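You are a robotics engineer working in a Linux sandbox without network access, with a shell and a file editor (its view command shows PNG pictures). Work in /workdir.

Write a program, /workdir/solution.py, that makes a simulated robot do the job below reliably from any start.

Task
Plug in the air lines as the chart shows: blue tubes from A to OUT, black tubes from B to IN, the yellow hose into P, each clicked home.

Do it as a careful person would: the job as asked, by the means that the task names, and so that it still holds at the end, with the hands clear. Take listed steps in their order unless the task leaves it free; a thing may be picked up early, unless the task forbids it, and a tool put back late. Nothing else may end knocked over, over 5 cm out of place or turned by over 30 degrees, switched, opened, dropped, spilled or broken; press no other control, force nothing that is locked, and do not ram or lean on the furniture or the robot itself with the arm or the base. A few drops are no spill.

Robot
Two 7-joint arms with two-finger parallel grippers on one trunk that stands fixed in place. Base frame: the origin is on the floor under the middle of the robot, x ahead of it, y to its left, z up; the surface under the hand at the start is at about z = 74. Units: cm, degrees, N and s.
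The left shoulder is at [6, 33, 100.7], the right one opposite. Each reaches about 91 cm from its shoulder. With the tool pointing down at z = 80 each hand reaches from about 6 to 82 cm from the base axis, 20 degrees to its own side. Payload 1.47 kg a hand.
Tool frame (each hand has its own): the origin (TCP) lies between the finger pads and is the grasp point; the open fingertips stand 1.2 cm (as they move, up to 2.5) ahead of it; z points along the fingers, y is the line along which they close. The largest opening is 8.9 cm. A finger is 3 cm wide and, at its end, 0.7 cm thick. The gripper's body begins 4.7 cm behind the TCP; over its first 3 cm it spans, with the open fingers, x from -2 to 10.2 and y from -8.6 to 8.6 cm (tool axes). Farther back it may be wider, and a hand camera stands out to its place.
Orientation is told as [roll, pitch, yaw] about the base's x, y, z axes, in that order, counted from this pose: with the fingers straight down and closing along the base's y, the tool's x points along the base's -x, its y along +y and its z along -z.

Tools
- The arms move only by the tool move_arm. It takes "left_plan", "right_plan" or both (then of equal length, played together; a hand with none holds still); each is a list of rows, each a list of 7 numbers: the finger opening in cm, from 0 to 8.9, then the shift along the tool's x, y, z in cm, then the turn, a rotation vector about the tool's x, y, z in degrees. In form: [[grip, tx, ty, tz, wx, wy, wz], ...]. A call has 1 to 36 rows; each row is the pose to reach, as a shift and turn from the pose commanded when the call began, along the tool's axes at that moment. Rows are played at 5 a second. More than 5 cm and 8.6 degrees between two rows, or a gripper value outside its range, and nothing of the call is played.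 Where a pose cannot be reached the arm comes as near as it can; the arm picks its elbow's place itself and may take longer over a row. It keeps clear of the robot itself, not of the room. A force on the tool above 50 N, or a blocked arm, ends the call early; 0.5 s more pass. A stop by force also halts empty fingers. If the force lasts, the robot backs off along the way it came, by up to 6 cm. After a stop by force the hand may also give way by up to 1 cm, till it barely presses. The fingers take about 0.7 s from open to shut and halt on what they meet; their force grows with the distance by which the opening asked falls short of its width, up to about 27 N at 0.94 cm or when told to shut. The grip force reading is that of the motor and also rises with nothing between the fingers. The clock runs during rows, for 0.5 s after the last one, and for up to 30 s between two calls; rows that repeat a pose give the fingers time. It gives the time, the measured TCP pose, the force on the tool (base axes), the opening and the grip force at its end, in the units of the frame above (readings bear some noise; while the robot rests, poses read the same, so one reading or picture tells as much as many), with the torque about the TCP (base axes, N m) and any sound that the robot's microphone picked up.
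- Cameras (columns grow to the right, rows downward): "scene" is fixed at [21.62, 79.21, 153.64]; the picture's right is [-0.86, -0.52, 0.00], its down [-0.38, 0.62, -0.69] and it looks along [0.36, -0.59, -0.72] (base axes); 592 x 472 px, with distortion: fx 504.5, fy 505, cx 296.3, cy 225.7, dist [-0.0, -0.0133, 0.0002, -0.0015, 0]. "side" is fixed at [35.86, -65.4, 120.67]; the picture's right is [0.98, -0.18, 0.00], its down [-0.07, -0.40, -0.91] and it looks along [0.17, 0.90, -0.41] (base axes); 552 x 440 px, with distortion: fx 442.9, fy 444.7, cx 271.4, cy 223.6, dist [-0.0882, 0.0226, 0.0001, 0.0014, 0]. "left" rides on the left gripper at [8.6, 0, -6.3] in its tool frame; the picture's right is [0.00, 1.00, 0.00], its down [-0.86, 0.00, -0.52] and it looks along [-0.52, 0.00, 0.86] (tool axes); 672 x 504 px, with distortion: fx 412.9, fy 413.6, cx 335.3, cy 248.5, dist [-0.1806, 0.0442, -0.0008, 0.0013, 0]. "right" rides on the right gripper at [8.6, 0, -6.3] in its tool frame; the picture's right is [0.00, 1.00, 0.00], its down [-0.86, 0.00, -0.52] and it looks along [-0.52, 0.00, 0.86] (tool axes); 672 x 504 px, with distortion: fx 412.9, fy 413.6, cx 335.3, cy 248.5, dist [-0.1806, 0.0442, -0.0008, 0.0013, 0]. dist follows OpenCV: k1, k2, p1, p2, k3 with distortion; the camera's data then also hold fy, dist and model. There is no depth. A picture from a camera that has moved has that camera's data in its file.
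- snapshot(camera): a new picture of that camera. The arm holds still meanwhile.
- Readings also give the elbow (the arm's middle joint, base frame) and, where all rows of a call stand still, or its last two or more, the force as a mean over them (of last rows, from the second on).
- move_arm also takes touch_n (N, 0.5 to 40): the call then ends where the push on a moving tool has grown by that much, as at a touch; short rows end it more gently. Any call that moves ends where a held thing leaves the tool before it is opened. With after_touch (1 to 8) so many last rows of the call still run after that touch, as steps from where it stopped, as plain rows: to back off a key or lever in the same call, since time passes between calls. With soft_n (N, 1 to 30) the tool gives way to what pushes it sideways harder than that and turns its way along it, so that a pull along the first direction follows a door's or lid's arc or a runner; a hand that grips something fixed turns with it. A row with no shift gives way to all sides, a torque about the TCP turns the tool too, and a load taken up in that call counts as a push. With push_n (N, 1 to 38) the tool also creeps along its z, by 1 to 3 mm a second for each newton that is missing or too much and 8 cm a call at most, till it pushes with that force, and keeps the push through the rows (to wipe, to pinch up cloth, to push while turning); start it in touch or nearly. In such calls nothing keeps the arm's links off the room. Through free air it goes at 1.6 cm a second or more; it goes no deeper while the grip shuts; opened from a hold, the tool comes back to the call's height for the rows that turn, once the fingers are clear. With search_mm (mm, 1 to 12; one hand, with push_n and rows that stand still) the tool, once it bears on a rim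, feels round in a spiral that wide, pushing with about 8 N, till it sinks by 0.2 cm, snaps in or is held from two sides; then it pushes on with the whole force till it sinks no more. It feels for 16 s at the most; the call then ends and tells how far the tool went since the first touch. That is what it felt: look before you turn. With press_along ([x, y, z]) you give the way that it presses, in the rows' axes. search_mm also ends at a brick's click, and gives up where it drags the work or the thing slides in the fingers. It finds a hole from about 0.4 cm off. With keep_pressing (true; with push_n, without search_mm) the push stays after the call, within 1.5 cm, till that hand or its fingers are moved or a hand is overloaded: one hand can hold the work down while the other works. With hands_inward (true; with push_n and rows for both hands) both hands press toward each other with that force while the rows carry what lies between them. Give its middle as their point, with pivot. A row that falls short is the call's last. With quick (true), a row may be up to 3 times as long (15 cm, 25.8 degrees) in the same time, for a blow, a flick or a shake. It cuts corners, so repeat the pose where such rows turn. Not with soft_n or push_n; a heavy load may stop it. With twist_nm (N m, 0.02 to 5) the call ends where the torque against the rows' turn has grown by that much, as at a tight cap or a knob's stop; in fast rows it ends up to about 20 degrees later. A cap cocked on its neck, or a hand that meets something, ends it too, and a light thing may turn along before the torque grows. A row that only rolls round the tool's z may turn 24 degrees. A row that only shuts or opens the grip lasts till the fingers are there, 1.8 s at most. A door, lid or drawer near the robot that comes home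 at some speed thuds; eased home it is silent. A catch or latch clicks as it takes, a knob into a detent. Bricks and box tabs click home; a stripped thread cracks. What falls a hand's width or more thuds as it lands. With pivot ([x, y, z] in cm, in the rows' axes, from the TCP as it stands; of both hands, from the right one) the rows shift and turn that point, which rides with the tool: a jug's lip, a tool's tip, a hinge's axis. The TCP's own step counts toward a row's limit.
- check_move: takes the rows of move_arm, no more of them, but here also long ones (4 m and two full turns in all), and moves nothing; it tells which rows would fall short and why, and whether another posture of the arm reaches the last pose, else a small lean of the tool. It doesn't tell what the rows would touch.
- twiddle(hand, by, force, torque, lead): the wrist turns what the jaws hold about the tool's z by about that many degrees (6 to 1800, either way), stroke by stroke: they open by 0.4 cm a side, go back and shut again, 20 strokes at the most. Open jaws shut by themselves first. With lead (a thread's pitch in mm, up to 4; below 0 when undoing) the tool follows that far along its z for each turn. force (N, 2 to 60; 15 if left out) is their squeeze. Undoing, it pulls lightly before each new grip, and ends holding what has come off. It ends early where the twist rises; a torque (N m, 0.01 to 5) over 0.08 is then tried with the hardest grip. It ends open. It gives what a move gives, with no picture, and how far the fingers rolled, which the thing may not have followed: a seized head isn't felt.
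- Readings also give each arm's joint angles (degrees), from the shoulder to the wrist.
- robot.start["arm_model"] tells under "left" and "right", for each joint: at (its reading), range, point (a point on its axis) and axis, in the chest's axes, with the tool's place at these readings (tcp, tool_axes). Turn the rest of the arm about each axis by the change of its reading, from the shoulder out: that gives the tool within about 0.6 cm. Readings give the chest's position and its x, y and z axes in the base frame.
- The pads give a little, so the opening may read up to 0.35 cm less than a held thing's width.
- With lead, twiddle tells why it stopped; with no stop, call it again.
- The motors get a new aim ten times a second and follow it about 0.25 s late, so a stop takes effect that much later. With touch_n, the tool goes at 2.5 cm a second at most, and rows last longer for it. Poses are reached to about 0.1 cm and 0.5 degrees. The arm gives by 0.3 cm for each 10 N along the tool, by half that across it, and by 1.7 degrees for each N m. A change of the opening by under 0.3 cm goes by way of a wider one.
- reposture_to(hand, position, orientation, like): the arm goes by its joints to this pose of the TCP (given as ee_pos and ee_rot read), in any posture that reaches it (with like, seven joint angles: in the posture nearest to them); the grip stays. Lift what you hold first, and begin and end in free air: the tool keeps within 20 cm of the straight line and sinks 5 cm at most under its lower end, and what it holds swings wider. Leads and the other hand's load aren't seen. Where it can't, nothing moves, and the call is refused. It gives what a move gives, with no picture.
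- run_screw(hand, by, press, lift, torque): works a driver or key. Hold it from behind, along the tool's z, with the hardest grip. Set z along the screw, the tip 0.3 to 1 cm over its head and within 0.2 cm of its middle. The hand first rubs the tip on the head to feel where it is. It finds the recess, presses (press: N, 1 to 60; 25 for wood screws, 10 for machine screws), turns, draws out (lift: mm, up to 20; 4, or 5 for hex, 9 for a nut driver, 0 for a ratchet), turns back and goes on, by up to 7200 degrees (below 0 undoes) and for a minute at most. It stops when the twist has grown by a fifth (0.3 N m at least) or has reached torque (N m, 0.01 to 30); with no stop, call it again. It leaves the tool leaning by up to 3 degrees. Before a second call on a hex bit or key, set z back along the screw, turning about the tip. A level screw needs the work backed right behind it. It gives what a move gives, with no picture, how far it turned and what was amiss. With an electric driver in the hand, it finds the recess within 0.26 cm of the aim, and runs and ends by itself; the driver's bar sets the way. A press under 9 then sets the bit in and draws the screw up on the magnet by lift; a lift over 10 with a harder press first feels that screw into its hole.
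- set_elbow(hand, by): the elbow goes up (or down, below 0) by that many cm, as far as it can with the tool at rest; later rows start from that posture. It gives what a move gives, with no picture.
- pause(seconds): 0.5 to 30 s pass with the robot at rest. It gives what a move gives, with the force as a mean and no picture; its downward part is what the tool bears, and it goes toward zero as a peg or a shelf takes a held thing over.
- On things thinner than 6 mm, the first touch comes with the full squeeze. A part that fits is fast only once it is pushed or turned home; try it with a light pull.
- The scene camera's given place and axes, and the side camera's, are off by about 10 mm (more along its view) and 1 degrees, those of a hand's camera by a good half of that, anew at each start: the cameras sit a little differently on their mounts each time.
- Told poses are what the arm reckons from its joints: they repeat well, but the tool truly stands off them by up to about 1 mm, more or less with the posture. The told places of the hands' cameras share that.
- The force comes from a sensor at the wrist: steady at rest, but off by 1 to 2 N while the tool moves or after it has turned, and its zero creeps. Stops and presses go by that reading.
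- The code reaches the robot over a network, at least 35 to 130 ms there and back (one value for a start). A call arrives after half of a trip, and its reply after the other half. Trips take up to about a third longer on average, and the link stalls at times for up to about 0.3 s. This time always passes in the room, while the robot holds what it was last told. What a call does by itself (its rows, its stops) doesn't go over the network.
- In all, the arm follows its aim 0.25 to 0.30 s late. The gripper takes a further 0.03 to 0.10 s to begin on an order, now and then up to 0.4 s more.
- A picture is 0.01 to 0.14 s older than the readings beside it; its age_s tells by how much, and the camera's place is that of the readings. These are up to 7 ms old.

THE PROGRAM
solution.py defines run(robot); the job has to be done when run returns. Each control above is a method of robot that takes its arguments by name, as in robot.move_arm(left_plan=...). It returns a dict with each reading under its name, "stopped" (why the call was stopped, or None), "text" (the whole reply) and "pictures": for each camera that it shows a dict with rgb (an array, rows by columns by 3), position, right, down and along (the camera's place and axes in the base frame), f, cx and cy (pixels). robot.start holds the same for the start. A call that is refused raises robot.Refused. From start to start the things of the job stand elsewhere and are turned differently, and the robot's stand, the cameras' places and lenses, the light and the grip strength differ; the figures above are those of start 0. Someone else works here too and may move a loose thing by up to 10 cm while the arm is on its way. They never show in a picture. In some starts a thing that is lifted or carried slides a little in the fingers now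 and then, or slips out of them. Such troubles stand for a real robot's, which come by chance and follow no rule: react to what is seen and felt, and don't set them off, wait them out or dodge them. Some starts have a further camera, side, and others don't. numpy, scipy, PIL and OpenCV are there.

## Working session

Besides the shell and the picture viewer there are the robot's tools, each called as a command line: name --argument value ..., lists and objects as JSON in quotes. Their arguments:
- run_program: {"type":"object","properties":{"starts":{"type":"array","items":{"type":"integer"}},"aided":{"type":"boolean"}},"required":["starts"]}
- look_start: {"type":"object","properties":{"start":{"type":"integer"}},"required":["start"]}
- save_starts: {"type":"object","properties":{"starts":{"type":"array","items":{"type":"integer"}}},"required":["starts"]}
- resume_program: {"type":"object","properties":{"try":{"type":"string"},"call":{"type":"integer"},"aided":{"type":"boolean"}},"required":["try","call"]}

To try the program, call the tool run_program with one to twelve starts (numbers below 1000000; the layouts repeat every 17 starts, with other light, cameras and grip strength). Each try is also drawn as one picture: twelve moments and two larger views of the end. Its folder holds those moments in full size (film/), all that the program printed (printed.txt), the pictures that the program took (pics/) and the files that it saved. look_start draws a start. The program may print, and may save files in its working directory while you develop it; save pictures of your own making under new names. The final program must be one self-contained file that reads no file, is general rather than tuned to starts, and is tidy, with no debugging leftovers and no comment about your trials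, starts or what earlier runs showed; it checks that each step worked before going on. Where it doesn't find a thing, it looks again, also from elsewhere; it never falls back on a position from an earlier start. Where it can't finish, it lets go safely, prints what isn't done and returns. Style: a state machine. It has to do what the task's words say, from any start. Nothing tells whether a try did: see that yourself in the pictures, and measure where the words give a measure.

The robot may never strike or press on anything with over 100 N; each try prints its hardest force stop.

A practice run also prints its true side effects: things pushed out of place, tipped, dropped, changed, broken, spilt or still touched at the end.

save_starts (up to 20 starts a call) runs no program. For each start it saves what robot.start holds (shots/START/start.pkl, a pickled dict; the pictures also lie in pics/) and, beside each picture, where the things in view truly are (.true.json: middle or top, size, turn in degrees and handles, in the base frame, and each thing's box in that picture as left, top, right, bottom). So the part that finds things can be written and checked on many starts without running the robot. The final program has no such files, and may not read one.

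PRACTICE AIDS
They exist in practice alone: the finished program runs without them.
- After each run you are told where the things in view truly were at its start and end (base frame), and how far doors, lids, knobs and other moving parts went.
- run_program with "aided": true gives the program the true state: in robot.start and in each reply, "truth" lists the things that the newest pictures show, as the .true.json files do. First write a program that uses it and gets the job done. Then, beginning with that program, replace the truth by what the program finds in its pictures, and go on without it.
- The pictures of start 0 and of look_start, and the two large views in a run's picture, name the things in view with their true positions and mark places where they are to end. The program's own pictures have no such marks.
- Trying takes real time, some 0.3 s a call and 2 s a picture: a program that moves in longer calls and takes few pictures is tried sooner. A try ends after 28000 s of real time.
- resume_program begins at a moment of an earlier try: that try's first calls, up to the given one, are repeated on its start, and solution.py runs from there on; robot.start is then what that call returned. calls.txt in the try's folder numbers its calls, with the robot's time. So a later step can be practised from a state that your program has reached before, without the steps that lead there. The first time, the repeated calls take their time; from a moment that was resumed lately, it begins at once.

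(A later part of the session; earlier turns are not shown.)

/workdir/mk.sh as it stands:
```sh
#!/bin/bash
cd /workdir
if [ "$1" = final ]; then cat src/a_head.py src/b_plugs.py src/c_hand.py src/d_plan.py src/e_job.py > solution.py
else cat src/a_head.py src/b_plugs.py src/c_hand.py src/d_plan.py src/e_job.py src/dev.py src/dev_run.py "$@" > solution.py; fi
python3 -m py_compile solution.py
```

```bash
cd /workdir && cat src/c_hand.py src/d_plan.py
```

```text
# ---------------------------------------------------------------------------------------------
# Moving a hand

class Setback(Exception):
    """A step did not work; the job looks afresh and goes on."""


def pose_at(place, height, yaw, tilt=0.0, roll=0.0):
    """A hand's pose: its grip point, its yaw, and how far its fingers lean ahead and to the left."""
    return np.array([place[0], place[1], height, yaw, tilt, roll], float)


def tool_axes(pose):
    return Rotation.from_euler("ZXY", [pose[3], pose[5], -pose[4]], degrees=True).as_matrix() @ TOOL_DOWN


def tool_centre(pose):
    return pose[:3] - GRIP_POINT * tool_axes(pose)[:, 2]


def between(start, end, share):
    """A pose on the way from one to another; the lean changes evenly in the bench's axes."""
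    pose = start + share * (end - start)
    lean = sum(weight * complex(*known[4:]) * np.exp(1j * np.radians(known[3] - pose[3]))
               for weight, known in ((1 - share, start), (share, end)))
    return np.r_[pose[:4], lean.real, lean.imag]


def at_height(pose, height):
    return np.r_[pose[:2], height, pose[3:]]


def raised(pose, height):
    return at_height(pose, max(pose[2], height))


class Hand:
    """One arm with its gripper and camera, commanded in the bench frame."""

    def __init__(self, robot, side):
        self.robot, self.side = robot, side
        self.sign = 1 if side == "left" else -1
        self.reply = robot.start
        self.frame = Frame()
        self.camera_error = np.zeros(6)
        self.opening = WIDE_OPEN
        self.carrying = False
        self.clicked = False        # set by the sound of a latch

    def reading(self, name):
        return self.reply[f"{self.side}_{name}"]

    @property
    def pose(self):
        axes = self.frame.axes.T @ Rotation.from_euler("xyz", self.reading("ee_rot"), degrees=True).as_matrix()
        yaw, roll, pitch = Rotation.from_matrix(axes).as_euler("ZXY", degrees=True)
        grip = self.frame.from_base(self.reading("ee_pos")) - GRIP_POINT * axes[:, 2]
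        roughly = self.bearing(grip) + self.sign * (self.reading("joint angles")[6] + 180.0)
        return np.r_[grip, roughly + wrap(yaw - roughly), -pitch, roll]

    @property
    def force(self):
        return np.array(self.reply.get(f"{self.side}_mean force", self.reading("force"))) @ self.frame.axes

    @property
    def shoulder(self):
        return self.frame.from_base(SHOULDER * [1, self.sign, 1])

    def bearing(self, place):
        return direction(place[:2] - self.shoulder[:2])

    def unwrapped(self, place, yaw):
        """The yaw as the wrist reaches it; it turns only one way from the arm's own direction."""
        middle = self.bearing(place) + self.sign * 150.0
        return middle + wrap(yaw - middle)

    def strain(self, pose):
        """How far the arm must stretch or fold, or its elbow swing out for the wrist: 0 is easy, 1 its limit."""
        axes = tool_axes(pose)
        span = (tool_centre(pose) - WRIST_LENGTH * axes[:, 2] - self.shoulder) @ axes
        spare = UPPER_ARM + FOREARM - np.hypot(span[2], np.hypot(span[0], span[1]) - WRIST_OFFSET)
        far, length = np.linalg.norm(span), FOREARM + WRIST_OFFSET
        swing = np.arccos(np.clip((length ** 2 + far ** 2 - UPPER_ARM ** 2) / (2 * length * far), -1, 0.99))
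        up = axes[2] - span * (span @ axes[2]) / far ** 2
        forearm = np.cos(swing) * span / far - np.sin(swing) * up / np.linalg.norm(up)
        roughly = self.sign * (pose[3] - self.bearing(pose))
        natural, most = (roughly + wrap(-self.sign * np.degrees(np.arctan2(way[1], -way[0])) - roughly)
                         for way in (forearm, span))
        most = max(most + np.degrees(swing), natural + 1.0)
        other_arm = np.linalg.norm((self.frame.to_base(pose[:3]) - SHOULDER * [1, -self.sign, 1])[:2])
        return max((6.0 - spare) / 4.5, (24.0 - far) / 4.0, (28.0 - other_arm) / 4.0,
                   (13.0 - natural) / (most - natural), (natural - 315.0) / 20.0, 0.0)

    def leaning(self, place, height, yaw, tilts=range(-40, 41, 5)):
        """That pose, leaning by as little as brings it within easy reach."""
        leans = sorted(itertools.product(tilts, range(-40, 41, 5)), key=lambda lean: np.hypot(*lean))
        poses = [pose_at(place, height, yaw, *lean) for lean in leans if np.hypot(*lean) <= 40]
        easy = next((pose for pose in poses if self.strain(pose) < 0.55), None)
        return min(poses, key=self.strain) if easy is None else easy

    def play(self, rows, **options):
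        """Play rows; returns why they were stopped, if they were."""
        plan = [[float(value) for value in (self.opening, *row)] for row in rows]
        self.reply = self.robot.move_arm(**{f"{self.side}_plan": plan}, **options)
        sounds = str(self.reply.get("heard", ""))
        self.clicked |= "snap" in sounds
        if self.carrying and self.reading("gripper_width") < 0.25:
            self.carrying = False
            raise Setback(f"the {self.side} hand lost its hold")
        if "pop" in sounds:
            raise Setback("a plug was heard to come out")
        return self.reply["stopped"]

    def move(self, *targets, step=4.0, gently=False, may_unwind=True):
        """Go through the poses.  Gentle moves are shaped so that a hanging tube does not swing."""
        poses, last = [], self.pose
        for target in targets:
            change = target - last
            count = int(np.ceil(max(np.linalg.norm(change[:3]) / step, np.linalg.norm(change[3:]) / 7.0, 1)))
            poses += [between(last, target, (i + 1) / count) for i in range(count)]
            last = target
        while poses:
            start = self.pose
            count = min(len(poses), 30)
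            while np.abs(poses[count - 1][3:] - start[3:]).sum() > 170:
                count -= 1
            part, poses = np.array(poses[:count]), poses[count:]
            if gently:
                padded = np.vstack([[start] * (SWING_ROWS - 1), part, [part[-1]] * (SWING_ROWS - 1)])
                part = np.array([padded[i:i + SWING_ROWS].mean(0) for i in range(count + SWING_ROWS - 1)])
            axes, centre = tool_axes(start), tool_centre(start)
            stopped = self.play([[*(tool_centre(pose) - centre) @ axes,
                                  *Rotation.from_matrix(axes.T @ tool_axes(pose)).as_rotvec(degrees=True)]
                                 for pose in part])
            if stopped:
                raise Setback(f"the {self.side} arm was stopped: {stopped}")
            misses = part - self.pose
            if np.linalg.norm(misses[-1, :3]) > 1.5 or np.linalg.norm(misses[-1, 3:]) > 6.0:
                if not (may_unwind and self.unwind()):
                    raise Setback(f"the {self.side} arm fell short")
                rest = part[np.linalg.norm(misses, axis=1).argmin():]
                return self.move(*rest, *poses, step=step, gently=gently, may_unwind=False)

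    def shift(self, vector, step=1.0, hold=0, **options):
        """Shift the tool by a vector in the bench's axes; returns why it stopped, if it did."""
        count = int(np.clip(np.ceil(np.linalg.norm(vector) / step), 1, 30))
        local = np.asarray(vector, float) @ tool_axes(self.pose)
        return self.play([[*(local * min((i + 1) / count, 1)), 0, 0, 0] for i in range(count + hold)], **options)

    def push(self, **options):
        """Press toward the ports with the force that a plug needs."""
        self.shift([0, 0, 0], push_n=22.0, press_along=tool_axes(self.pose)[0].tolist(), **options)

    def grip(self, opening):
        self.opening, self.carrying = opening, False
        self.shift([0, 0, 0], hold=2)

    def travel(self, target):
        """Go to a pose with empty fingers, passing above everything on the bench."""
        self.move(raised(self.pose, TRAVEL_HEIGHT), raised(target, TRAVEL_HEIGHT), target)
        self.unwind()

    def park(self):
        place = self.frame.from_base(PARKING * [1, self.sign, 1])
        if np.linalg.norm(self.pose[:3] - place) > 3.0:
            self.travel(pose_at(place, place[2], self.sign * 70.0 - self.frame.yaw))

    def unwind(self):
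        """Give a twisted arm its natural posture again if there is room; returns whether it did."""
        pose = self.pose
        front, right, left, _, top = np.array(BLOCKS).T
        gaps = np.maximum([front - pose[0], np.maximum(right - pose[1], pose[1] - left), pose[2] - top], 0.0)
        if abs(self.reading("joint angles")[2]) < 30.0 or min(pose[2], *np.linalg.norm(gaps, axis=0)) < 22.0:
            return False
        bearing = self.bearing(pose)
        like = np.array([-self.sign * (bearing + self.frame.yaw), 0.0, 0.0, 110.0, 0.0, 80.0,
                         np.clip(self.sign * (pose[3] - bearing) - 180.0, -170.0, 170.0)])
        try:
            self.reply = self.robot.reposture_to(hand=self.side, position=self.reading("ee_pos"),
                                                 orientation=self.reading("ee_rot"), like=like.tolist())
        except self.robot.Refused:
            return False
        return True

    def picture(self):
        return self.robot.snapshot(camera=self.side)["pictures"][self.side]

    def view(self):
        return View(self.picture(), self.camera_error, self.frame)

    def face_ports(self, y, distance, yaw, tilt, roll=0.0):
        """Aim the camera at that point of the row of ports; y, yaw and roll count toward the hand's own side."""
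        pose = pose_at((0, 0), 0, self.sign * yaw, tilt, self.sign * roll)
        sight = [0, 0, GRIP_POINT] - CAMERA_MOUNT - distance * np.array([-0.43, 0.0, 0.9])
        pose[:3] = [0.0, self.sign * y, PORT_HEIGHT] + tool_axes(pose) @ sight
        self.opening = WIDE_OPEN
        self.travel(pose)

    def map_table(self, middle, half_size):
        view = self.view()
        axes, half_gap = tool_axes(self.pose), self.reading("gripper_width") / 2
        eye = (view.centre - tool_centre(self.pose)) @ axes

        def visible(points):
            rays = points - view.centre
            seen = np.linalg.norm(rays[..., :2], axis=-1) < -1.25 * rays[..., 2]
            rays = rays @ axes
            for face in (1.7, 0.0, -1.7):
                hit = eye + rays * ((face - eye[0]) / np.minimum(rays[..., :1], -1e-6))
                aside, behind = np.abs(hit[..., 1]) - half_gap, FINGERTIP + 0.3 - hit[..., 2]
                seen &= (behind < 0) | (aside < -0.4) | (aside > 1.4 + 0.6 * behind)
            return seen

        return TableMap(view, visible, middle, np.array(half_size, float))


# ---------------------------------------------------------------------------------------------
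# Choosing grips and places

def hand_outline():
    """Points on the narrowly opened hand, in tool axes from the grip point."""
    linkage = [(2.0, 0.0), (2.5, 1.0), (2.5, 2.5), (2.5, 4.0), (3.3, 4.7), (4.4, 5.45), (5.5, 6.2),
               (6.5, 6.9), (6.5, 7.6), (5.9, 9.0)]
    points = [(x, side * y, up) for y, up in linkage for x in (-1.7, 0, 1.7) for side in (-1, 1)]
    points += itertools.product((-2.9, 0, 3.4), np.linspace(-5.4, 5.4, 5), (7.2, 9.0, 12.0))
    points += itertools.product((7.5, 11.0), (-2.5, 0, 2.5), (8.8, 11.0))
    return np.array(points) * [1, 1, -1] + [0, 0, AXIS_HEIGHT]


HAND_OUTLINE = hand_outline()


def clear_of_bench(pose, filled_ports, margin=0.35):
    """Whether the hand can come down along its fingers to that pose without meeting the bench."""
    boxes = np.array(BLOCKS + [(-7.0 if port in filled_ports else 0.0, y - 1.1, y + 1.1, 4.7, 6.9)
                               for port, y in PORT_Y.items()])
    outline = np.concatenate([HAND_OUTLINE - [0, 0, back] for back in np.arange(0.0, 8.0, 1.5)])
    x, y, z = (pose[:3] + outline @ tool_axes(pose).T).T[..., None]
    front, right, left, bottom, top = boxes.T
    return not ((x > front - margin) & (y > right - margin) & (y < left + margin)
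                & (z > bottom - margin) & (z < top + margin)).any()


def backed_off(pose, distance):
    return np.r_[pose[:3] - distance * tool_axes(pose)[:, 2], pose[3:]]


def finger_prints(place, yaw, opening):
    """The middle lines of the two fingertips on the table."""
    return np.array([place + ahead * heading(yaw) + side * (opening / 2 + 0.35) * heading(yaw + 90)
                     for ahead in np.linspace(-1.5, 1.5, 7) for side in (-1, 1)])


@dataclass(frozen=True, eq=False)
class Grip:
    """A way to hold a plug.  Only a true grip, upright and on the body, is fit for plugging in.

    A parting grip is for a crowded plug: the fingers come down shut beyond its stem, open to push
    the neighbours aside, and slide back along it.
    """
    hand: Hand
    plug: Plug
    ahead: float = BODY_GRIP
    turn: float = 0.0
    roll: float = 0.0
    parting: bool = False

    @property
    def opening(self):
        return 0.0 if self.parting else AJAR if self.plug.bare else NARROW_OPEN

    def pose(self, plug=None):
        """The hand's pose with a fingertip on the table, for this plug or one that lies elsewhere."""
        plug = plug or self.plug
        place = plug.at(self.ahead)
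        pose = pose_at(place, AXIS_HEIGHT, self.hand.unwrapped(place, plug.yaw + self.turn), 0.0, self.roll)
        roll = np.radians(abs(self.roll))
        return backed_off(pose, (2.0 * np.sin(roll) - AXIS_HEIGHT * (1 - np.cos(roll))) / np.cos(roll))

    def entry(self):
        """The pose in which the fingers come down."""
        return self.pose() + np.r_[self.parting * PARTING_SLIDE * heading(self.plug.yaw), np.zeros(4)]

    def strain(self, plug=None):
        pose = self.pose(plug)
        return max(self.hand.strain(pose), self.hand.strain(backed_off(pose, HOVER_HEIGHT)))

    def possible(self, filled_ports, plug=None):
        if self.parting and not (self.hand.strain(self.entry()) < 0.95 and clear_of_bench(self.entry(), filled_ports)):
            return False
        return self.strain(plug) < 0.95 and clear_of_bench(self.pose(plug), filled_ports)

    def room(self, survey):
        place = self.plug.at(self.ahead + self.parting * PARTING_SLIDE)
        return survey.room(finger_prints(place, self.plug.yaw, self.opening))


def port_pose(hand, port):
    """The pose that lines a held plug up in front of the port, or None if it is out of reach."""
    home = hand.leaning((PORT_HOME, PORT_Y[port]), PORT_HEIGHT, 0.0, tilts=[0])
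    return np.r_[PORT_APPROACH, home[1:]] if hand.strain(home) < 0.7 else None


def loop_spans(filled_ports):
    """The y of the right and the left end of each finished loop."""
    return [np.sort([PORT_Y[port] for port in line.ports]) for line in LINES
            if len(line.ports) == 2 and filled_ports.issuperset(line.ports)]


def under_loop(plug, filled_ports):
    """Whether the plug lies where a finished line may hang over it, or the piece may be part of one."""
    x, y = plug.neck
    return x > LOOP_FRONT - 4.0 * plug.bare and any(right - 3.0 < y < left + 3.0
                                                    for right, left in loop_spans(filled_ports))


def free_spot(survey, plug, wish, allowed):
    """Where to lay a plug: near the wished-for neck and yaw, with room for the fingers, across no other tube."""
    others, options = survey.without(plug), []
    for offset in itertools.product(np.arange(-12.0, 12.1, 1.5), repeat=2):
        spot = replace(plug, neck=wish[:2] + offset, yaw=wish[2])
        if TABLE_FRONT + 5 < spot.neck[0] and abs(spot.neck[1]) < TABLE_SIDE - 16:
            room = others.room([spot.at(ahead) for ahead in (-1.0, 1.0, 3.0)])
            crosses = plug.colour != "yellow" and others.room(np.linspace(plug.neck, spot.neck, 40)) < 0.5
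            options.append((np.linalg.norm(offset) - 5.0 * min(room, 4.5) + 12.0 * crosses, spot))
    return next((spot for _, spot in sorted(options, key=lambda option: option[0]) if allowed(spot)), None)


def lifting_path(hand, filled_ports):
    """Poses that peel a held tube off the table, or draw it out from under the loops that lie across it."""
    place, yaw = hand.pose[:2], hand.pose[3]
    top = place - 26.0 * heading(yaw)
    side = np.sign(heading(yaw)[1])
    for span in loop_spans(filled_ports):
        far, near = np.sort(side * span - side * place[1])
        if far < 0.0 and near > -TUBE_LENGTH - 8.0:
            top[1] = side * max(side * top[1], side * place[1] + min(near + 19.0, 12.0))
    top = np.clip(top, (-22.0, -12.0), (-14.0, 52.0))
    shares = (0.0, 0.8, 1.0, 1.0) if side * (top[1] - place[1]) > 0 else (0.0, 0.15, 0.55, 1.0)
    return [hand.leaning(place + share * (top - place), height, yaw)
            for share, height in zip(shares, (3.0, 15.0, 32.0, HANG_HEIGHT))]


def hanging_pose(hand, landing, port):
    """The pose from which the free end of a held tube comes down on the landing place."""
    towards = direction([PORT_APPROACH, PORT_Y[port]] - landing)
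    yaw = max(towards, hand.bearing(landing) - 15.0, 0.0)
    pose = pose_at(landing, HANG_HEIGHT, yaw)
    for _ in range(3):
        pose = hand.leaning(landing + [LANDING_SKID, 0.0] - HANG_OFFSET * tool_axes(pose)[:2, 0], HANG_HEIGHT, yaw)
    return pose


def landing_place(survey, hand, line):
    """Where the free end should come down while the held end goes to the line's first port."""
    first, last = line.ports
    anchor = np.array([PORT_APPROACH, PORT_Y[first]])
    side = np.sign(PORT_Y[last] - PORT_Y[first])
    options = []
    for distance, angle in itertools.product((32.0, 35.0), range(55, 76, 5)):
        landing = anchor + distance * heading(180.0 - side * angle)
        room = survey.room([anchor + reach * heading(180.0 - side * (angle - skid))
                            for reach in (31.0, 34.0) for skid in (0.0, 5.0)])
        twin = min([np.linalg.norm(plug.neck - landing) for plug in survey.of_colour(line.colour)] + [10.0])
        strain = max(hand.strain(hanging_pose(hand, landing, first)), 0.65)
        options.append((min(room, 7.0) + 0.2 * twin + 0.15 * distance
                        - 0.25 * abs(landing[0] - TABLE_FRONT / 2) - 15.0 * strain, landing))
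    return max(options, key=lambda option: option[0])[1]
```

```bash
cd /workdir && cat src/e_job.py
```

```text
# ---------------------------------------------------------------------------------------------
# The job

class State(Enum):
    FIND_BENCH = auto()
    CALIBRATE = auto()
    INSPECT = auto()
    SURVEY = auto()
    CHOOSE = auto()
    PICK = auto()
    PUT_DOWN = auto()
    LAY_OUT = auto()
    CARRY = auto()
    INSERT = auto()
    RECOVER = auto()
    FINISH = auto()
    DONE = auto()


class Job:
    """The state machine: each state is a method that returns the next state."""

    MAX_STEPS = 260
    MAX_SETBACKS = 20
    MAX_DRAWS = 6

    def __init__(self, robot):
        self.robot = robot
        self.left, self.right = Hand(robot, "left"), Hand(robot, "right")
        self.hands = (self.left, self.right)
        self.hand = self.left       # the one at work; the other is parked
        self.calibrated = False
        self.filled = set()         # ports whose plugs have clicked home
        self.table = None           # the newest Survey
        self.looks = 0              # surveys in a row that showed nothing to take
        self.grip = None            # how the plug in hand is held
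        self.grip_depth = 0.0       # how far its axis lies ahead of the grip point
        self.spot = None            # where it is to be laid down, unless it goes to a port
        self.free_ends = {}         # for each half-plugged line, where its other end should lie
        self.bystanders = []        # plugs that may belong to the other tube of the colour in work
        self.tried = []             # grips that failed or only shifted a plug
        self.setbacks = 0

    def run(self):
        state, steps = State.FIND_BENCH, 0
        while state is not State.DONE:
            steps += 1
            if state is State.SURVEY and steps > self.MAX_STEPS:
                state = State.FINISH
            try:
                state = getattr(self, state.name.lower())()
            except (Setback, self.robot.Refused) as trouble:
                print(f"{state.name.lower()}: {trouble}")
                self.setbacks += 1
                state = State.RECOVER if self.setbacks <= self.MAX_SETBACKS + 3 else State.DONE
        missing = [port for port in PORT_Y if port not in self.filled]
        print(f"Not plugged in: {', '.join(missing)}." if missing else "All air lines are plugged in.")

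    def use(self, hand):
        if hand is not self.hand:
            self.hand.park()
        self.hand = hand
        return hand

    def set_bench(self, bench):
        for hand in self.hands:
            hand.frame = bench

    @property
    def line(self):
        return next((line for line in LINES if not self.filled.issuperset(line.ports)), None)

    @property
    def port(self):
        return next(port for port in self.line.ports if port not in self.filled)

    @property
    def anchor(self):
        """The port that already holds the other end of the line in work, if one does."""
        return next((port for port in self.line.ports if port in self.filled), None)

    @property
    def loose(self):
        """Whether the line in work is a tube that is not plugged in at either end."""
        return len(self.line.ports) == 2 and self.anchor is None

    def tethered(self, plug):
        return self.anchor is not None and plug.colour == self.line.colour

    # --- Finding the bench

    def find_bench(self):
        """Find the row of ports in the first pictures, or else search the table for it."""
        pictures = [self.robot.start["pictures"][hand.side] for hand in self.hands]
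        bench = None if self.setbacks else guess_bench(pictures)
        self.set_bench(Frame((0.0, 0.0, NOMINAL_TABLE_Z)))
        self.right.park()
        for x in np.roll([40.0, 30.0, 47.0], self.setbacks):
            pictures = []
            for y in (25.0, 5.0, 40.0, -10.0):
                if bench is None:
                    self.use(self.left).travel(self.left.leaning((x, y), 28.0, 0.0, tilts=[15]))
                    pictures.append(self.left.picture())
                    bench = guess_bench(pictures)
        if bench is None:
            print("The ports were not found.")
            return State.FINISH
        self.set_bench(bench)
        return State.CALIBRATE

    def calibrate(self):
        """Picture the ports from several sides, to fix the bench and the cameras' mounting."""
        shots = []
        for hand, middle in ((self.right, 16.0), (self.left, 10.0)):
            for aside, *aim in ((2, 29, 0, 8, 0), (-1, 27, -8, 32, 0), (4, 27, 35, 20, 0), (-6, 24, 10, 15, -18)):
                self.use(hand).face_ports(middle + aside, *aim)
                shots.append((hand.side, hand.picture()))
        bench, errors = self.left.frame, {hand.side: hand.camera_error for hand in self.hands}
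        for _ in range(2):
            bench, errors, good = adjust_bundle(shots, bench, errors)
        if min(good.values()) < 3:
            raise Setback("the pictures of the ports do not agree")
        self.set_bench(bench)
        for hand in self.hands:
            hand.camera_error = errors[hand.side]
        self.calibrated = True
        return State.SURVEY

    # --- Looking and choosing

    def inspect(self):
        """Look at the ports, in case a plug has come out again."""
        for hand in sorted(self.hands, key=lambda hand: hand is not self.hand):
            self.use(hand).face_ports(17.0, 27.0, 8.0, 32.0)
            self.strike_off(empty_ports(hand.view()))
        return State.SURVEY if self.line else State.FINISH

    def strike_off(self, ports):
        """Put these ports back on the list of those to be filled."""
        for line in LINES:
            for port in self.filled & ports & set(line.ports):
                print(f"The plug has come out of port {port}.")
                self.filled.remove(port)
                self.free_ends[line] = np.array([-14.0, PORT_Y[port]])
                self.looks = 1

    def look_from(self, hand, eye, height, yaw):
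        self.use(hand).opening = WIDE_OPEN
        hand.travel(hand.leaning(eye + CAMERA_MOUNT[0] * heading(yaw), height, yaw))
        return hand.map_table((-16.5, eye[1] + 15.0 * heading(yaw)[1]), (23.5, 40.0))

    def survey(self):
        """Look where a tube's free end was laid and at the whole table, each time from more sides."""
        if self.line is None:
            return State.INSPECT
        maps, views = [], []
        if self.anchor:
            hand = self.right if PORT_Y[self.port] < 0 else self.left
            yaw = hand.sign * 90.0
            maps.append(self.look_from(hand, self.free_ends[self.line] - 11.0 * heading(yaw), 24.0, yaw))
        if self.looks or not self.anchor or self.port == "pusher OUT":
            views += [(-34.0, -22.0, 35.0, 0.0), (-34.0, 6.0, 35.0, 0.0), (-17.0, 27.0, 31.0, 90.0)]
        if self.looks:
            views += [(-17.0, 40.0, 24.0, 90.0), (-2.0, 20.0, 28.0, 180.0), (-17.0, -20.0, 28.0, 90.0)]
        nudge = np.array([-2.0, -5.0]) * max(self.looks - 1, 0)
        maps += [self.look_from(self.left, nudge + (x, y), height, yaw) for x, y, height, yaw in views]
        for table in maps:
            self.strike_off(empty_ports(table.view))
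        self.table = Survey(maps, self.filled)
        return State.CHOOSE

    def choose(self):
        """Choose the next plug and the grip on it, or one that has to be shifted first."""
        self.spot = None
        if self.tidy_up():
            return State.PICK
        plugs = self.free_plug() if self.anchor else self.table.of_colour(self.line.colour)
        hands = [hand for hand in ([self.left] if self.loose else self.hands) if port_pose(hand, self.port) is not None]
        grips = [Grip(hand, plug, parting=parting) for hand in hands for plug in plugs for parting in (False, True)]
        grips = [grip for grip in grips
                 if self.repeats(grip) < 2 and grip.possible(self.filled) and grip.room(self.table) > 0.55]
        if grips:
            # A plug near the table's end goes first, or another tube might drag it over the edge.
            self.grip = min(grips, key=lambda grip: (
                self.repeats(grip) + 0.8 * grip.parting + abs(grip.pose()[3]) / 100 - grip.plug.score
                + 2.0 * grip.strain() + abs(port_pose(grip.hand, self.port)[5]) / 20
                + under_loop(grip.plug, self.filled) - max(grip.plug.neck[1] - 40.0, 0.0) / 8))
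            return State.PICK
        if self.plan_shift(plugs, self.open_place, hands) or (self.looks >= 2 and self.draw_out()):
            return State.PICK
        self.looks += 1
        if self.looks <= 3:
            return State.SURVEY
        print(f"No {self.line.colour} plug can be taken for port {self.port}.")
        return State.FINISH

    def free_plug(self):
        """The other plug of the half-plugged line, if its tube leads to it or it lies where it was laid."""
        def astray(plug):
            return np.linalg.norm(plug.at(3.0) - self.free_ends[self.line])

        plugs = sorted((plug for plug in self.table.of_colour(self.line.colour) if self.slack(plug) > -3.0), key=astray)
        laid = [plug for plug in plugs
                if astray(plug) < 11.0 and not any(plug.near(other, 1.5, 15) for other in self.bystanders)]
        return (self.table.joined(plugs, self.line.colour, self.anchor) or laid)[:1]

    def slack(self, plug):
        """How much tube is to spare if this is the free plug of a half-plugged line."""
        if not self.tethered(plug):
            return np.inf
        return TUBE_LENGTH - np.linalg.norm(plug.neck - [SEATED_NECK, PORT_Y[self.anchor]])

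    def may_lay(self, plug, spot):
        """Whether the plug can go to that spot without pulling on a port."""
        return self.slack(spot) >= (self.slack(plug) if plug.bare else 5.0)

    def in_the_way(self, plug):
        """Whether a plug that is needed later lies where the next loops will hang."""
        if plug.neck[0] < LOOP_FRONT:
            return False
        if plug.colour == "yellow":
            return self.loose and "2B" not in self.filled
        return (plug.colour == "black" and 20 < plug.yaw < 160 and plug.neck[1] < 37.0
                and self.line.colour == "blue" and (self.loose or self.port == "pusher OUT"))

    def tidy_up(self):
        """Plan to move such a plug: the hose's to the front, a black tube's lengthways to the left."""
        yellow, black = ([plug for plug in self.table.of_colour(colour) if self.in_the_way(plug)]
                         for colour in ("yellow", "black"))
        return (any(self.plan_shift(yellow, lambda _: np.array([-27.0, -29.0, yaw]), self.hands) for yaw in (55, 35))
                or self.plan_shift(black, lambda plug: np.array([min(plug.neck[0], -8.0), 40.0, 90.0]), [self.left]))

    def repeats(self, grip):
        return sum((grip.ahead, grip.parting) == (other.ahead, other.parting) and grip.plug.near(other.plug, 4.0, 60)
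                   for other in self.tried)

    def open_place(self, plug):
        """A neck and yaw away from the bench; a plug that keeps springing back is also drawn out lengthways."""
        x, y = plug.at(6.0 * min(sum(plug.near(other.plug, 5.0, 60) for other in self.tried), 2))
        return np.array([min(x, -11.0), y, plug.yaw])

    def draw_out(self):
        """Plan to take the tube itself and draw it along the open table, so that a plug comes clear."""
        colour, ports = self.line
        alike = self.filled & {port for line in LINES if line.colour == colour for port in line.ports}
        pieces = [piece for piece in self.table.pieces(colour)
                  if piece.neck[0] > TABLE_FRONT + 2.0 and not under_loop(piece, alike)]
        if self.anchor:
            pieces = self.table.joined(pieces, colour, self.anchor)
        if not pieces or len(ports) == 1 or sum(grip.plug.bare for grip in self.tried) >= self.MAX_DRAWS:
            return False
        root = [SEATED_NECK, PORT_Y[self.anchor]] if self.anchor else np.mean([piece.neck for piece in pieces], 0)

        def outward(piece):
            return replace(piece, yaw=piece.yaw - 180.0 * ((piece.neck - root) @ heading(piece.yaw) < 0))

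        def wish(piece):
            side = np.copysign(1.0, (PORT_Y[self.port] if self.anchor else piece.neck[1]) - root[1])
            return np.array([LOOP_FRONT, np.clip(piece.neck[1] + 12.0 * side, -30.0, 40.0), 90.0 * side])

        return self.plan_shift([outward(piece) for piece in pieces], wish, self.hands)

    def plan_shift(self, plugs, wish, takers):
        """Plan to lay one of the plugs where one of the takers can get a true grip on it."""
        def cost(grip):
            return (4.0 * max(0.7 - grip.room(self.table), 0) + abs(grip.roll) / 12 + grip.turn / 400
                    + grip.plug.bare * grip.plug.neck[0] / 6
                    + 1.2 * (grip.ahead != BODY_GRIP) + 1.4 * grip.parting + 1.5 * self.repeats(grip)
                    + 0.3 * (grip.hand is not self.hand) + grip.strain() + 2.0 * under_loop(grip.plug, self.filled))

        ways = [dict(ahead=TUBE_GRIP), dict(parting=True)] + [dict(roll=roll) for roll in (0, 8, -8, 16, -16, 24, -24)]
        grips = [Grip(hand, plug, turn=turn, **way) for hand in self.hands for plug in plugs for turn in (0, 180)
                 for way in ([dict(ahead=0.0)] if plug.bare else ways)]
        for grip in sorted(grips, key=cost):
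            if self.repeats(grip) >= 3 or not grip.possible(self.filled):
                continue
            spot = free_spot(self.table, grip.plug, wish(grip.plug), lambda spot: (
                self.may_lay(grip.plug, spot) and not spot.near(grip.plug, 4.0, 180) and not self.in_the_way(spot)
                and grip.possible(self.filled, spot) and abs(grip.pose(spot)[3] - grip.pose()[3]) < 180
                and any(Grip(hand, spot).possible(self.filled) for hand in takers)))
            if spot is not None:
                self.grip, self.spot = grip, spot
                return True
        return False

    # --- Handling a plug

    def pick(self):
        """Look again from close by, reach down and grip."""
        hand = self.use(self.grip.hand)
        self.tried.append(self.grip)
        hand.opening = NARROW_OPEN
        hand.travel(backed_off(self.grip.pose(), HOVER_HEIGHT))
        plug = self.grip.plug
        table = hand.map_table(plug.at(1.0), (9.0, 9.0))
        if plug.bare:
            plug = table.centred(plug)
            self.grip = replace(self.grip, plug=plug)
        if not table.shows(plug):
            raise Setback(f"the {plug.colour} plug does not show where it was seen")
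        self.looks = 0
        self.reach_down()
        hand.grip(0.0)
        width = hand.reading("gripper_width")
        self.grip_depth = hand.pose[2] - PLUG_RADIUS[plug.colour]
        if width < 0.3:
            raise Setback(f"the fingers closed without the {plug.colour} plug")
        hand.carrying = True
        if self.spot is not None:
            return State.PUT_DOWN
        if self.grip_depth > 0.3 or abs(width + 0.1 - 2 * PLUG_RADIUS[plug.colour]) > 0.25:
            raise Setback(f"the grip on the {plug.colour} plug is not true")
        return State.LAY_OUT if self.loose else State.CARRY

    def reach_down(self):
        """Bring the fingers down on both sides of the plug till one of them meets the table."""
        hand, pose, entry = self.hand, self.grip.pose(), self.grip.entry()
        hand.opening = self.grip.opening
        hand.move(backed_off(entry, 2.5), step=2.5)
        hand.move(backed_off(entry, 1.0), step=0.75)
        if self.grip.parting:
            if hand.shift([0, 0, -0.7], step=0.25, touch_n=3.0):
                raise Setback("the fingers found no room beyond the plug")
            hand.grip(NARROW_OPEN + 0.6)
            hand.move(backed_off(pose, 0.3), step=0.8)
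        hand.shift((hand.pose[2] - pose[2] + 0.6) * tool_axes(pose)[:, 2], step=0.16, touch_n=3.0)
        if self.grip.roll:
            # The lower of two leaning fingers rises as it closes, so it is set down once more.
            hand.grip(2 * PLUG_RADIUS[self.grip.plug.colour] + 0.3)
            hand.shift(0.6 * tool_axes(pose)[:, 2], step=0.1, touch_n=3.0)

    def put_down(self):
        hand, goal = self.hand, self.grip.pose(self.spot)
        hand.move(backed_off(hand.pose, 3.0), backed_off(goal, 3.0), backed_off(goal, 1.0), step=2.0)
        self.let_go()
        return State.SURVEY

    def let_go(self):
        """Lower the held plug till it touches, open the fingers and draw them back."""
        hand = self.hand
        hand.shift([0, 0, 0.2 - hand.pose[2]], step=0.15, touch_n=3.0)
        hand.grip(HALF_OPEN)
        if self.tethered(self.grip.plug):
            self.free_ends[self.line] = hand.pose[:2]
        hand.move(backed_off(hand.pose, HOVER_HEIGHT), step=2.5)

    def lay_out(self):
        """Lift the tube till it hangs free, set its far end down in the open, and lay it to the port."""
        hand = self.hand
        goal = port_pose(hand, self.port)
        landing = self.free_ends[self.line] = landing_place(self.table, hand, self.line)
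        alike = self.table.of_colour(self.line.colour)
        self.bystanders = [plug for plug in alike if plug is not self.grip.plug] if len(alike) > 2 else []
        hand.move(*lifting_path(hand, self.filled), step=3.0, gently=True)
        above = hanging_pose(hand, landing, self.port)
        hand.move(above, step=3.0, gently=True)
        hand.shift([0, 0, 0], hold=2 * SWING_ROWS)
        # Once the end has stopped swinging, the hand comes down in an arc about it so that it does not skid.
        hand.move(*(at_height(between(above, goal, share), height)
                    for share, height in ((0.0, 42.0), (0.4, 35.0), (0.8, 24.0), (0.95, 16.0))),
                  raised(goal, 10.0) - [1.5, 0, 0, 0, 0, 0], step=2.2, gently=True)
        return State.INSERT

    def carry(self):
        hand = self.hand
        start, goal = hand.pose, port_pose(hand, self.port)
        hand.move(raised(start, 5.0), raised((start + goal) / 2, 12.0) - [3.0, 0, 0, 0, 0, 0],
                  raised(goal, 10.0) - [1.5, 0, 0, 0, 0, 0], step=2.5, gently=True)
        return State.INSERT

    def insert(self):
        """Feel the stem into the port, push it home, and let go once it has clicked and holds."""
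        hand = self.hand
        goal = backed_off(port_pose(hand, self.port), self.grip_depth)
        for search_mm in (5, 8):
            hand.move(goal - [0.5, 0, 0, 0, 0, 0], step=1.5)
            hand.move(goal, goal, goal)
            unloaded, hand.clicked = hand.force[0], False
            hand.push(hold=2, search_mm=search_mm)
            if not hand.clicked and hand.pose[0] > PORT_APPROACH + 1.2:
                # A plug that sits askew in the fingers jams; with its stem in the port it is levered straight.
                hand.shift((goal - hand.pose)[:3] * [0, 1.5, 1.5], step=0.2)
                hand.push(hold=10)
            if self.holds(unloaded):
                break
        else:
            raise Setback(f"the plug did not click into port {self.port}")
        self.filled.add(self.port)
        self.tried = []
        hand.grip(NARROW_OPEN + 0.1)
        hand.move(backed_off(hand.pose, 3.0) - [0.3, 0, 0, 0, 0, 0],
                  backed_off(hand.pose, 11.0) - [5.0, 0, 0, 0, 0, 0], step=2.5)
        return State.SURVEY

    def holds(self, unloaded):
        """Pull till the plug resists or is out.  Without a click it must resist more than a jam can."""
        hand = self.hand
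        for _ in range(10):
            hand.shift([-0.35, 0, 0], hold=2)
            pull = hand.force[0] - unloaded
            if pull > (5.0 if hand.clicked else 25.0):
                hand.shift([pull / ARM_STIFFNESS, 0, 0], step=0.35)
                return True
            if hand.pose[0] < PORT_APPROACH:
                break
        return False

    # --- Ending a step that failed, and ending the job

    def recover(self):
        """Lay down what is held, get clear of the table and start afresh with a thorough look."""
        hand = self.hand
        for step in (self.lay_aside, self.bring_down, self.let_go):
            if hand.carrying:
                with suppress(Setback):
                    step()
        hand.grip(max(hand.opening, NARROW_OPEN))
        with suppress(Setback):
            hand.move(backed_off(hand.pose, np.clip(TRAVEL_HEIGHT - hand.pose[2], 0.0, 8.0)))
        with suppress(Setback):
            place = hand.frame.from_base(RESTING * [1, hand.sign, 1])
            hand.travel(pose_at(place, place[2], hand.sign * 45.0))
        if self.setbacks > self.MAX_SETBACKS:
            return State.FINISH
        if not self.calibrated:
            return State.FIND_BENCH
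        self.looks = max(self.looks, 1)
        return State.INSPECT if self.filled else State.SURVEY

    def lay_aside(self):
        """Lay a hanging tube out along the table again."""
        hand, pose = self.hand, self.hand.pose
        if pose[2] > TRAVEL_HEIGHT:
            path = ((11.0, HANG_HEIGHT), (11.0, 43.0), (21.0, 38.0), (31.0, 28.0), (39.0, 16.0), (42.0, 6.0))
            hand.move(hand.leaning(pose[:2], HANG_HEIGHT, pose[3]),
                      *(hand.leaning((-23.0, y), height, 90.0) for y, height in path), step=2.2, gently=True)

    def bring_down(self):
        """Take the held plug to a free spot just over the table."""
        hand, pose = self.hand, self.hand.pose
        wish = np.array([np.clip(pose[0], -24.0, -15.0), pose[1], pose[3]])
        spot = free_spot(self.table, self.grip.plug, wish,
                         lambda spot: self.may_lay(self.grip.plug, spot) and Grip(hand, spot).possible(self.filled))
        goal = hand.leaning(wish[:2] if spot is None else spot.at(BODY_GRIP), 2.0, pose[3])
        hand.move(np.r_[min(pose[0], -7.0), pose[1], max(pose[2], 4.0), pose[3:]], raised(goal, 4.0), goal, step=2.0)

    def finish(self):
        for hand in self.hands:
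            hand.park()
        return State.DONE


def run(robot):
    Job(robot).run()
```

```bash
cd /workdir && cat src/dev.py src/dev_run.py near.py sh.py ed.py
```

```text
# ---- development wrapper: logs every call
import pickle as _pk, time as _tm
class _Log:
    def __init__(s,robot):
        s.r=robot; s.start=robot.start; s.Refused=robot.Refused; s.n=0; s.f=open('log.pkl','wb'); s.t=_tm.time(); s.meta={}; s.last=robot.start
    def __getattr__(s,name):
        def call(**kw):
            rep=getattr(s.r,name)(**kw); s.n+=1
            if name=='snapshot':
                _pk.dump((s.n,kw['camera'],{**s.last,**rep},dict(s.meta)),s.f); s.f.flush()
                T=[(t['name'][:3],t['centre'],int((t['yaw']+270)%360-180),t['tilt']) for t in rep.get('truth',[]) if 'plug' in t['name']]
                s.say(f"  #{s.n} snap {kw['camera']}",T)
            else:
                for h in ('left','right'):
                    if h+'_plan' in kw or kw.get('hand')==h:
                        if name=='check_move': s.say(f'  #{s.n} check',h,rep['text'][:300]); continue
                        s.last={k:rep[k] for k in rep if k!='truth'}
                        s.say(f"  #{s.n} t={rep['time_s']} real={_tm.time()-s.t:.0f} {h[0]} n={len(kw.get(h+'_plan',[]))}",rep[h+'_ee_pos'],rep[h+'_ee_rot'],'F',rep.get(h+'_mean force',rep[h+'_force']),'w',rep[h+'_gripper_width'],rep[h+'_finger_force'],'q',[round(a) for a in rep[h+'_joint angles']],(rep['stopped'] or '')[:150],{k:rep[k] for k in rep if k not in s.start and 'mean' not in k and 'allow' not in k and k!='truth'} or '')
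            return rep
        return call
    def say(s,*a):
        with open('dev.txt','a') as f: print(*a,file=f)

def run(robot):
    log=_Log(robot); job=Job(log); _watch(job,log); job.run()
def _watch(job,log):
    def wrapstate(name):
        f=getattr(job,name)
        def g():
            log.say('==',name.upper(),sorted(job.filled)); 
            try: r=f()
            except Exception as e:
                log.say('!!',repr(e)); raise
            o=job.left.frame.origin
            if name=='calibrate':
                log.meta=dict(origin=o,yaw=job.left.frame.yaw,errors={h.side:h.camera_error for h in job.hands})
                log.say('bench',o.round(2),round(job.left.frame.yaw,2),[np.r_[h.camera_error[:3],np.degrees(h.camera_error[3:])].round(2) for h in job.hands])
                if DEV_INSPECT:
                    for h in (job.left,job.right):
                        job.use(h).face_ports(17.0,27.0,8.0,32.0); log.say('empty',h.side,sorted(empty_ports(h.view())))
            P=lambda p:(p.colour,p.at(1.95).round(1).tolist(),round(p.yaw),round(p.score,2))
            if name=='survey' and job.table and r==State.CHOOSE: log.say('seen',[P(p) for p in job.table.plugs])
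            if name in('choose','pick') and r not in (State.SURVEY,State.FINISH) and job.grip:
                k=job.grip; log.say('grip',k.hand.side,P(k.plug),k.ahead,k.turn,k.roll,'PART' if k.parting else '','room',round(k.room(job.table),2),'strain',round(k.strain(),2),'->',job.port if job.spot is None else P(job.spot),'depth',round(job.grip_depth,2))
            if name=='lay_out': log.say('landing',job.free_ends[job.line].round(1))
            if name in('lay_out','carry') and DEV_PICS: job.hand.picture()
            return r
        setattr(job,name,g)
    for s in State:
        if s is not State.DONE: wrapstate(s.name.lower())
DEV_PICS=True
DEV_INSPECT=False
import glob,sys,re,ast
for run in [r for p in sys.argv[1:] for r in sorted(glob.glob('runs/'+p))]:
    L=open(run+'/dev.txt').read().split('\n'); n=0; st=None; prev=None; notes=[]; shifts=0; fmax=0
    for l in L:
        m=re.match(r'\s+#(\d+) ',l)
        if m:
            n=int(m.group(1)); f=re.search(r' F (\[.*?\])',l)
            if f:
                F=sum(v*v for v in ast.literal_eval(f.group(1)))**.5
                if F>12 and st!='INSERT': notes.append(f'#{n} force {F:.0f} in {st}')
                fmax=max(fmax,F)
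            if 'thud' in l: notes.append(f'#{n} thud')
        if l.startswith('=='):
            prev,st=st,l.split()[1]
            if prev=='CHOOSE' and st=='SURVEY': notes.append(f'#{n} look again')
        if l.startswith('!!'): notes.append(f'#{n} {l}')
        if l.startswith('grip') and st=='PICK':
            sc=float(re.search(r', ([\d.]+)\) ',l).group(1)); d=float(l.split('depth')[1]); room=float(l.split('room')[1].split()[0]); shift='-> (' in l; shifts+=shift
            if sc<.45 or d>.56 or room<.4 or 'PART' in l or (not shift and d>.15): notes.append(f'#{n} {l[5:]}')
    print(run[5:],'shifts',shifts,'Fmax',round(fmax)); [print('    ',x[:170]) for x in notes]
import sys,re,glob,ast
# condensed view of a dev.txt: python3 sh.py RUN [from] [to] [-t]
args=[a for a in sys.argv[1:] if not a.startswith('-')]
f=sorted(glob.glob(f'runs/{args[0]}*/dev.txt'),key=len)[0]
lo=int(args[1]) if len(args)>1 else 0; hi=int(args[2]) if len(args)>2 else 10**9
n=0; last=None; O=None
for l in open(f):
    l=l.rstrip()
    m=re.match(r'\s+#(\d+) ',l)
    if m: n=int(m.group(1))
    if l.startswith('bench'): O=[float(v) for v in l.split('[')[1].split(']')[0].split()]
    if not lo<=n<=hi: continue
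    if ' snap ' in l and m:
        T=ast.literal_eval(l[l.index('['):])
        if '-t' in sys.argv and O:
            S=[f"{t[0]}({t[1][0]-O[0]:.0f},{t[1][1]-O[1]:.0f},{t[1][2]-74:.1f}|{t[2]},{t[3]})" for t in T]
            d=[s for s in S if not last or s not in last]
            print(l[:l.index('[')],' '.join(d)); last=S
        continue
    if m and '-m' not in sys.argv:
        if 'thud' in l: print('  thud at',n)
        continue
    if m: l=re.sub(r'real=\d+ ','',l); l=re.sub(r'; the commanded pose[^{]*','',l); l=re.sub(r'stopped in row \d+ \(\w+ hand\): ','',l); print(l[:230]); continue
    if l.startswith('=='): print(l.split('[')[0],'#',n,end=' ' if '-m' not in sys.argv and '-t' not in sys.argv else '\n'); continue
    print(l)
def sub(path,old,new,count=1):
    s=open(path).read(); assert old in s,(path,old); open(path,'w').write(s.replace(old,new,count))
def between(path,a,b,new):
    s=open(path).read(); i=s.index(a); j=s.index(b,i); open(path,'w').write(s[:i]+new+s[j:])
```

```bash
cd /workdir && ./mk.sh && tail -5 solution.py
```

```text
        setattr(job,name,g)
    for s in State:
        if s is not State.DONE: wrapstate(s.name.lower())
DEV_PICS=True
DEV_INSPECT=False
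```

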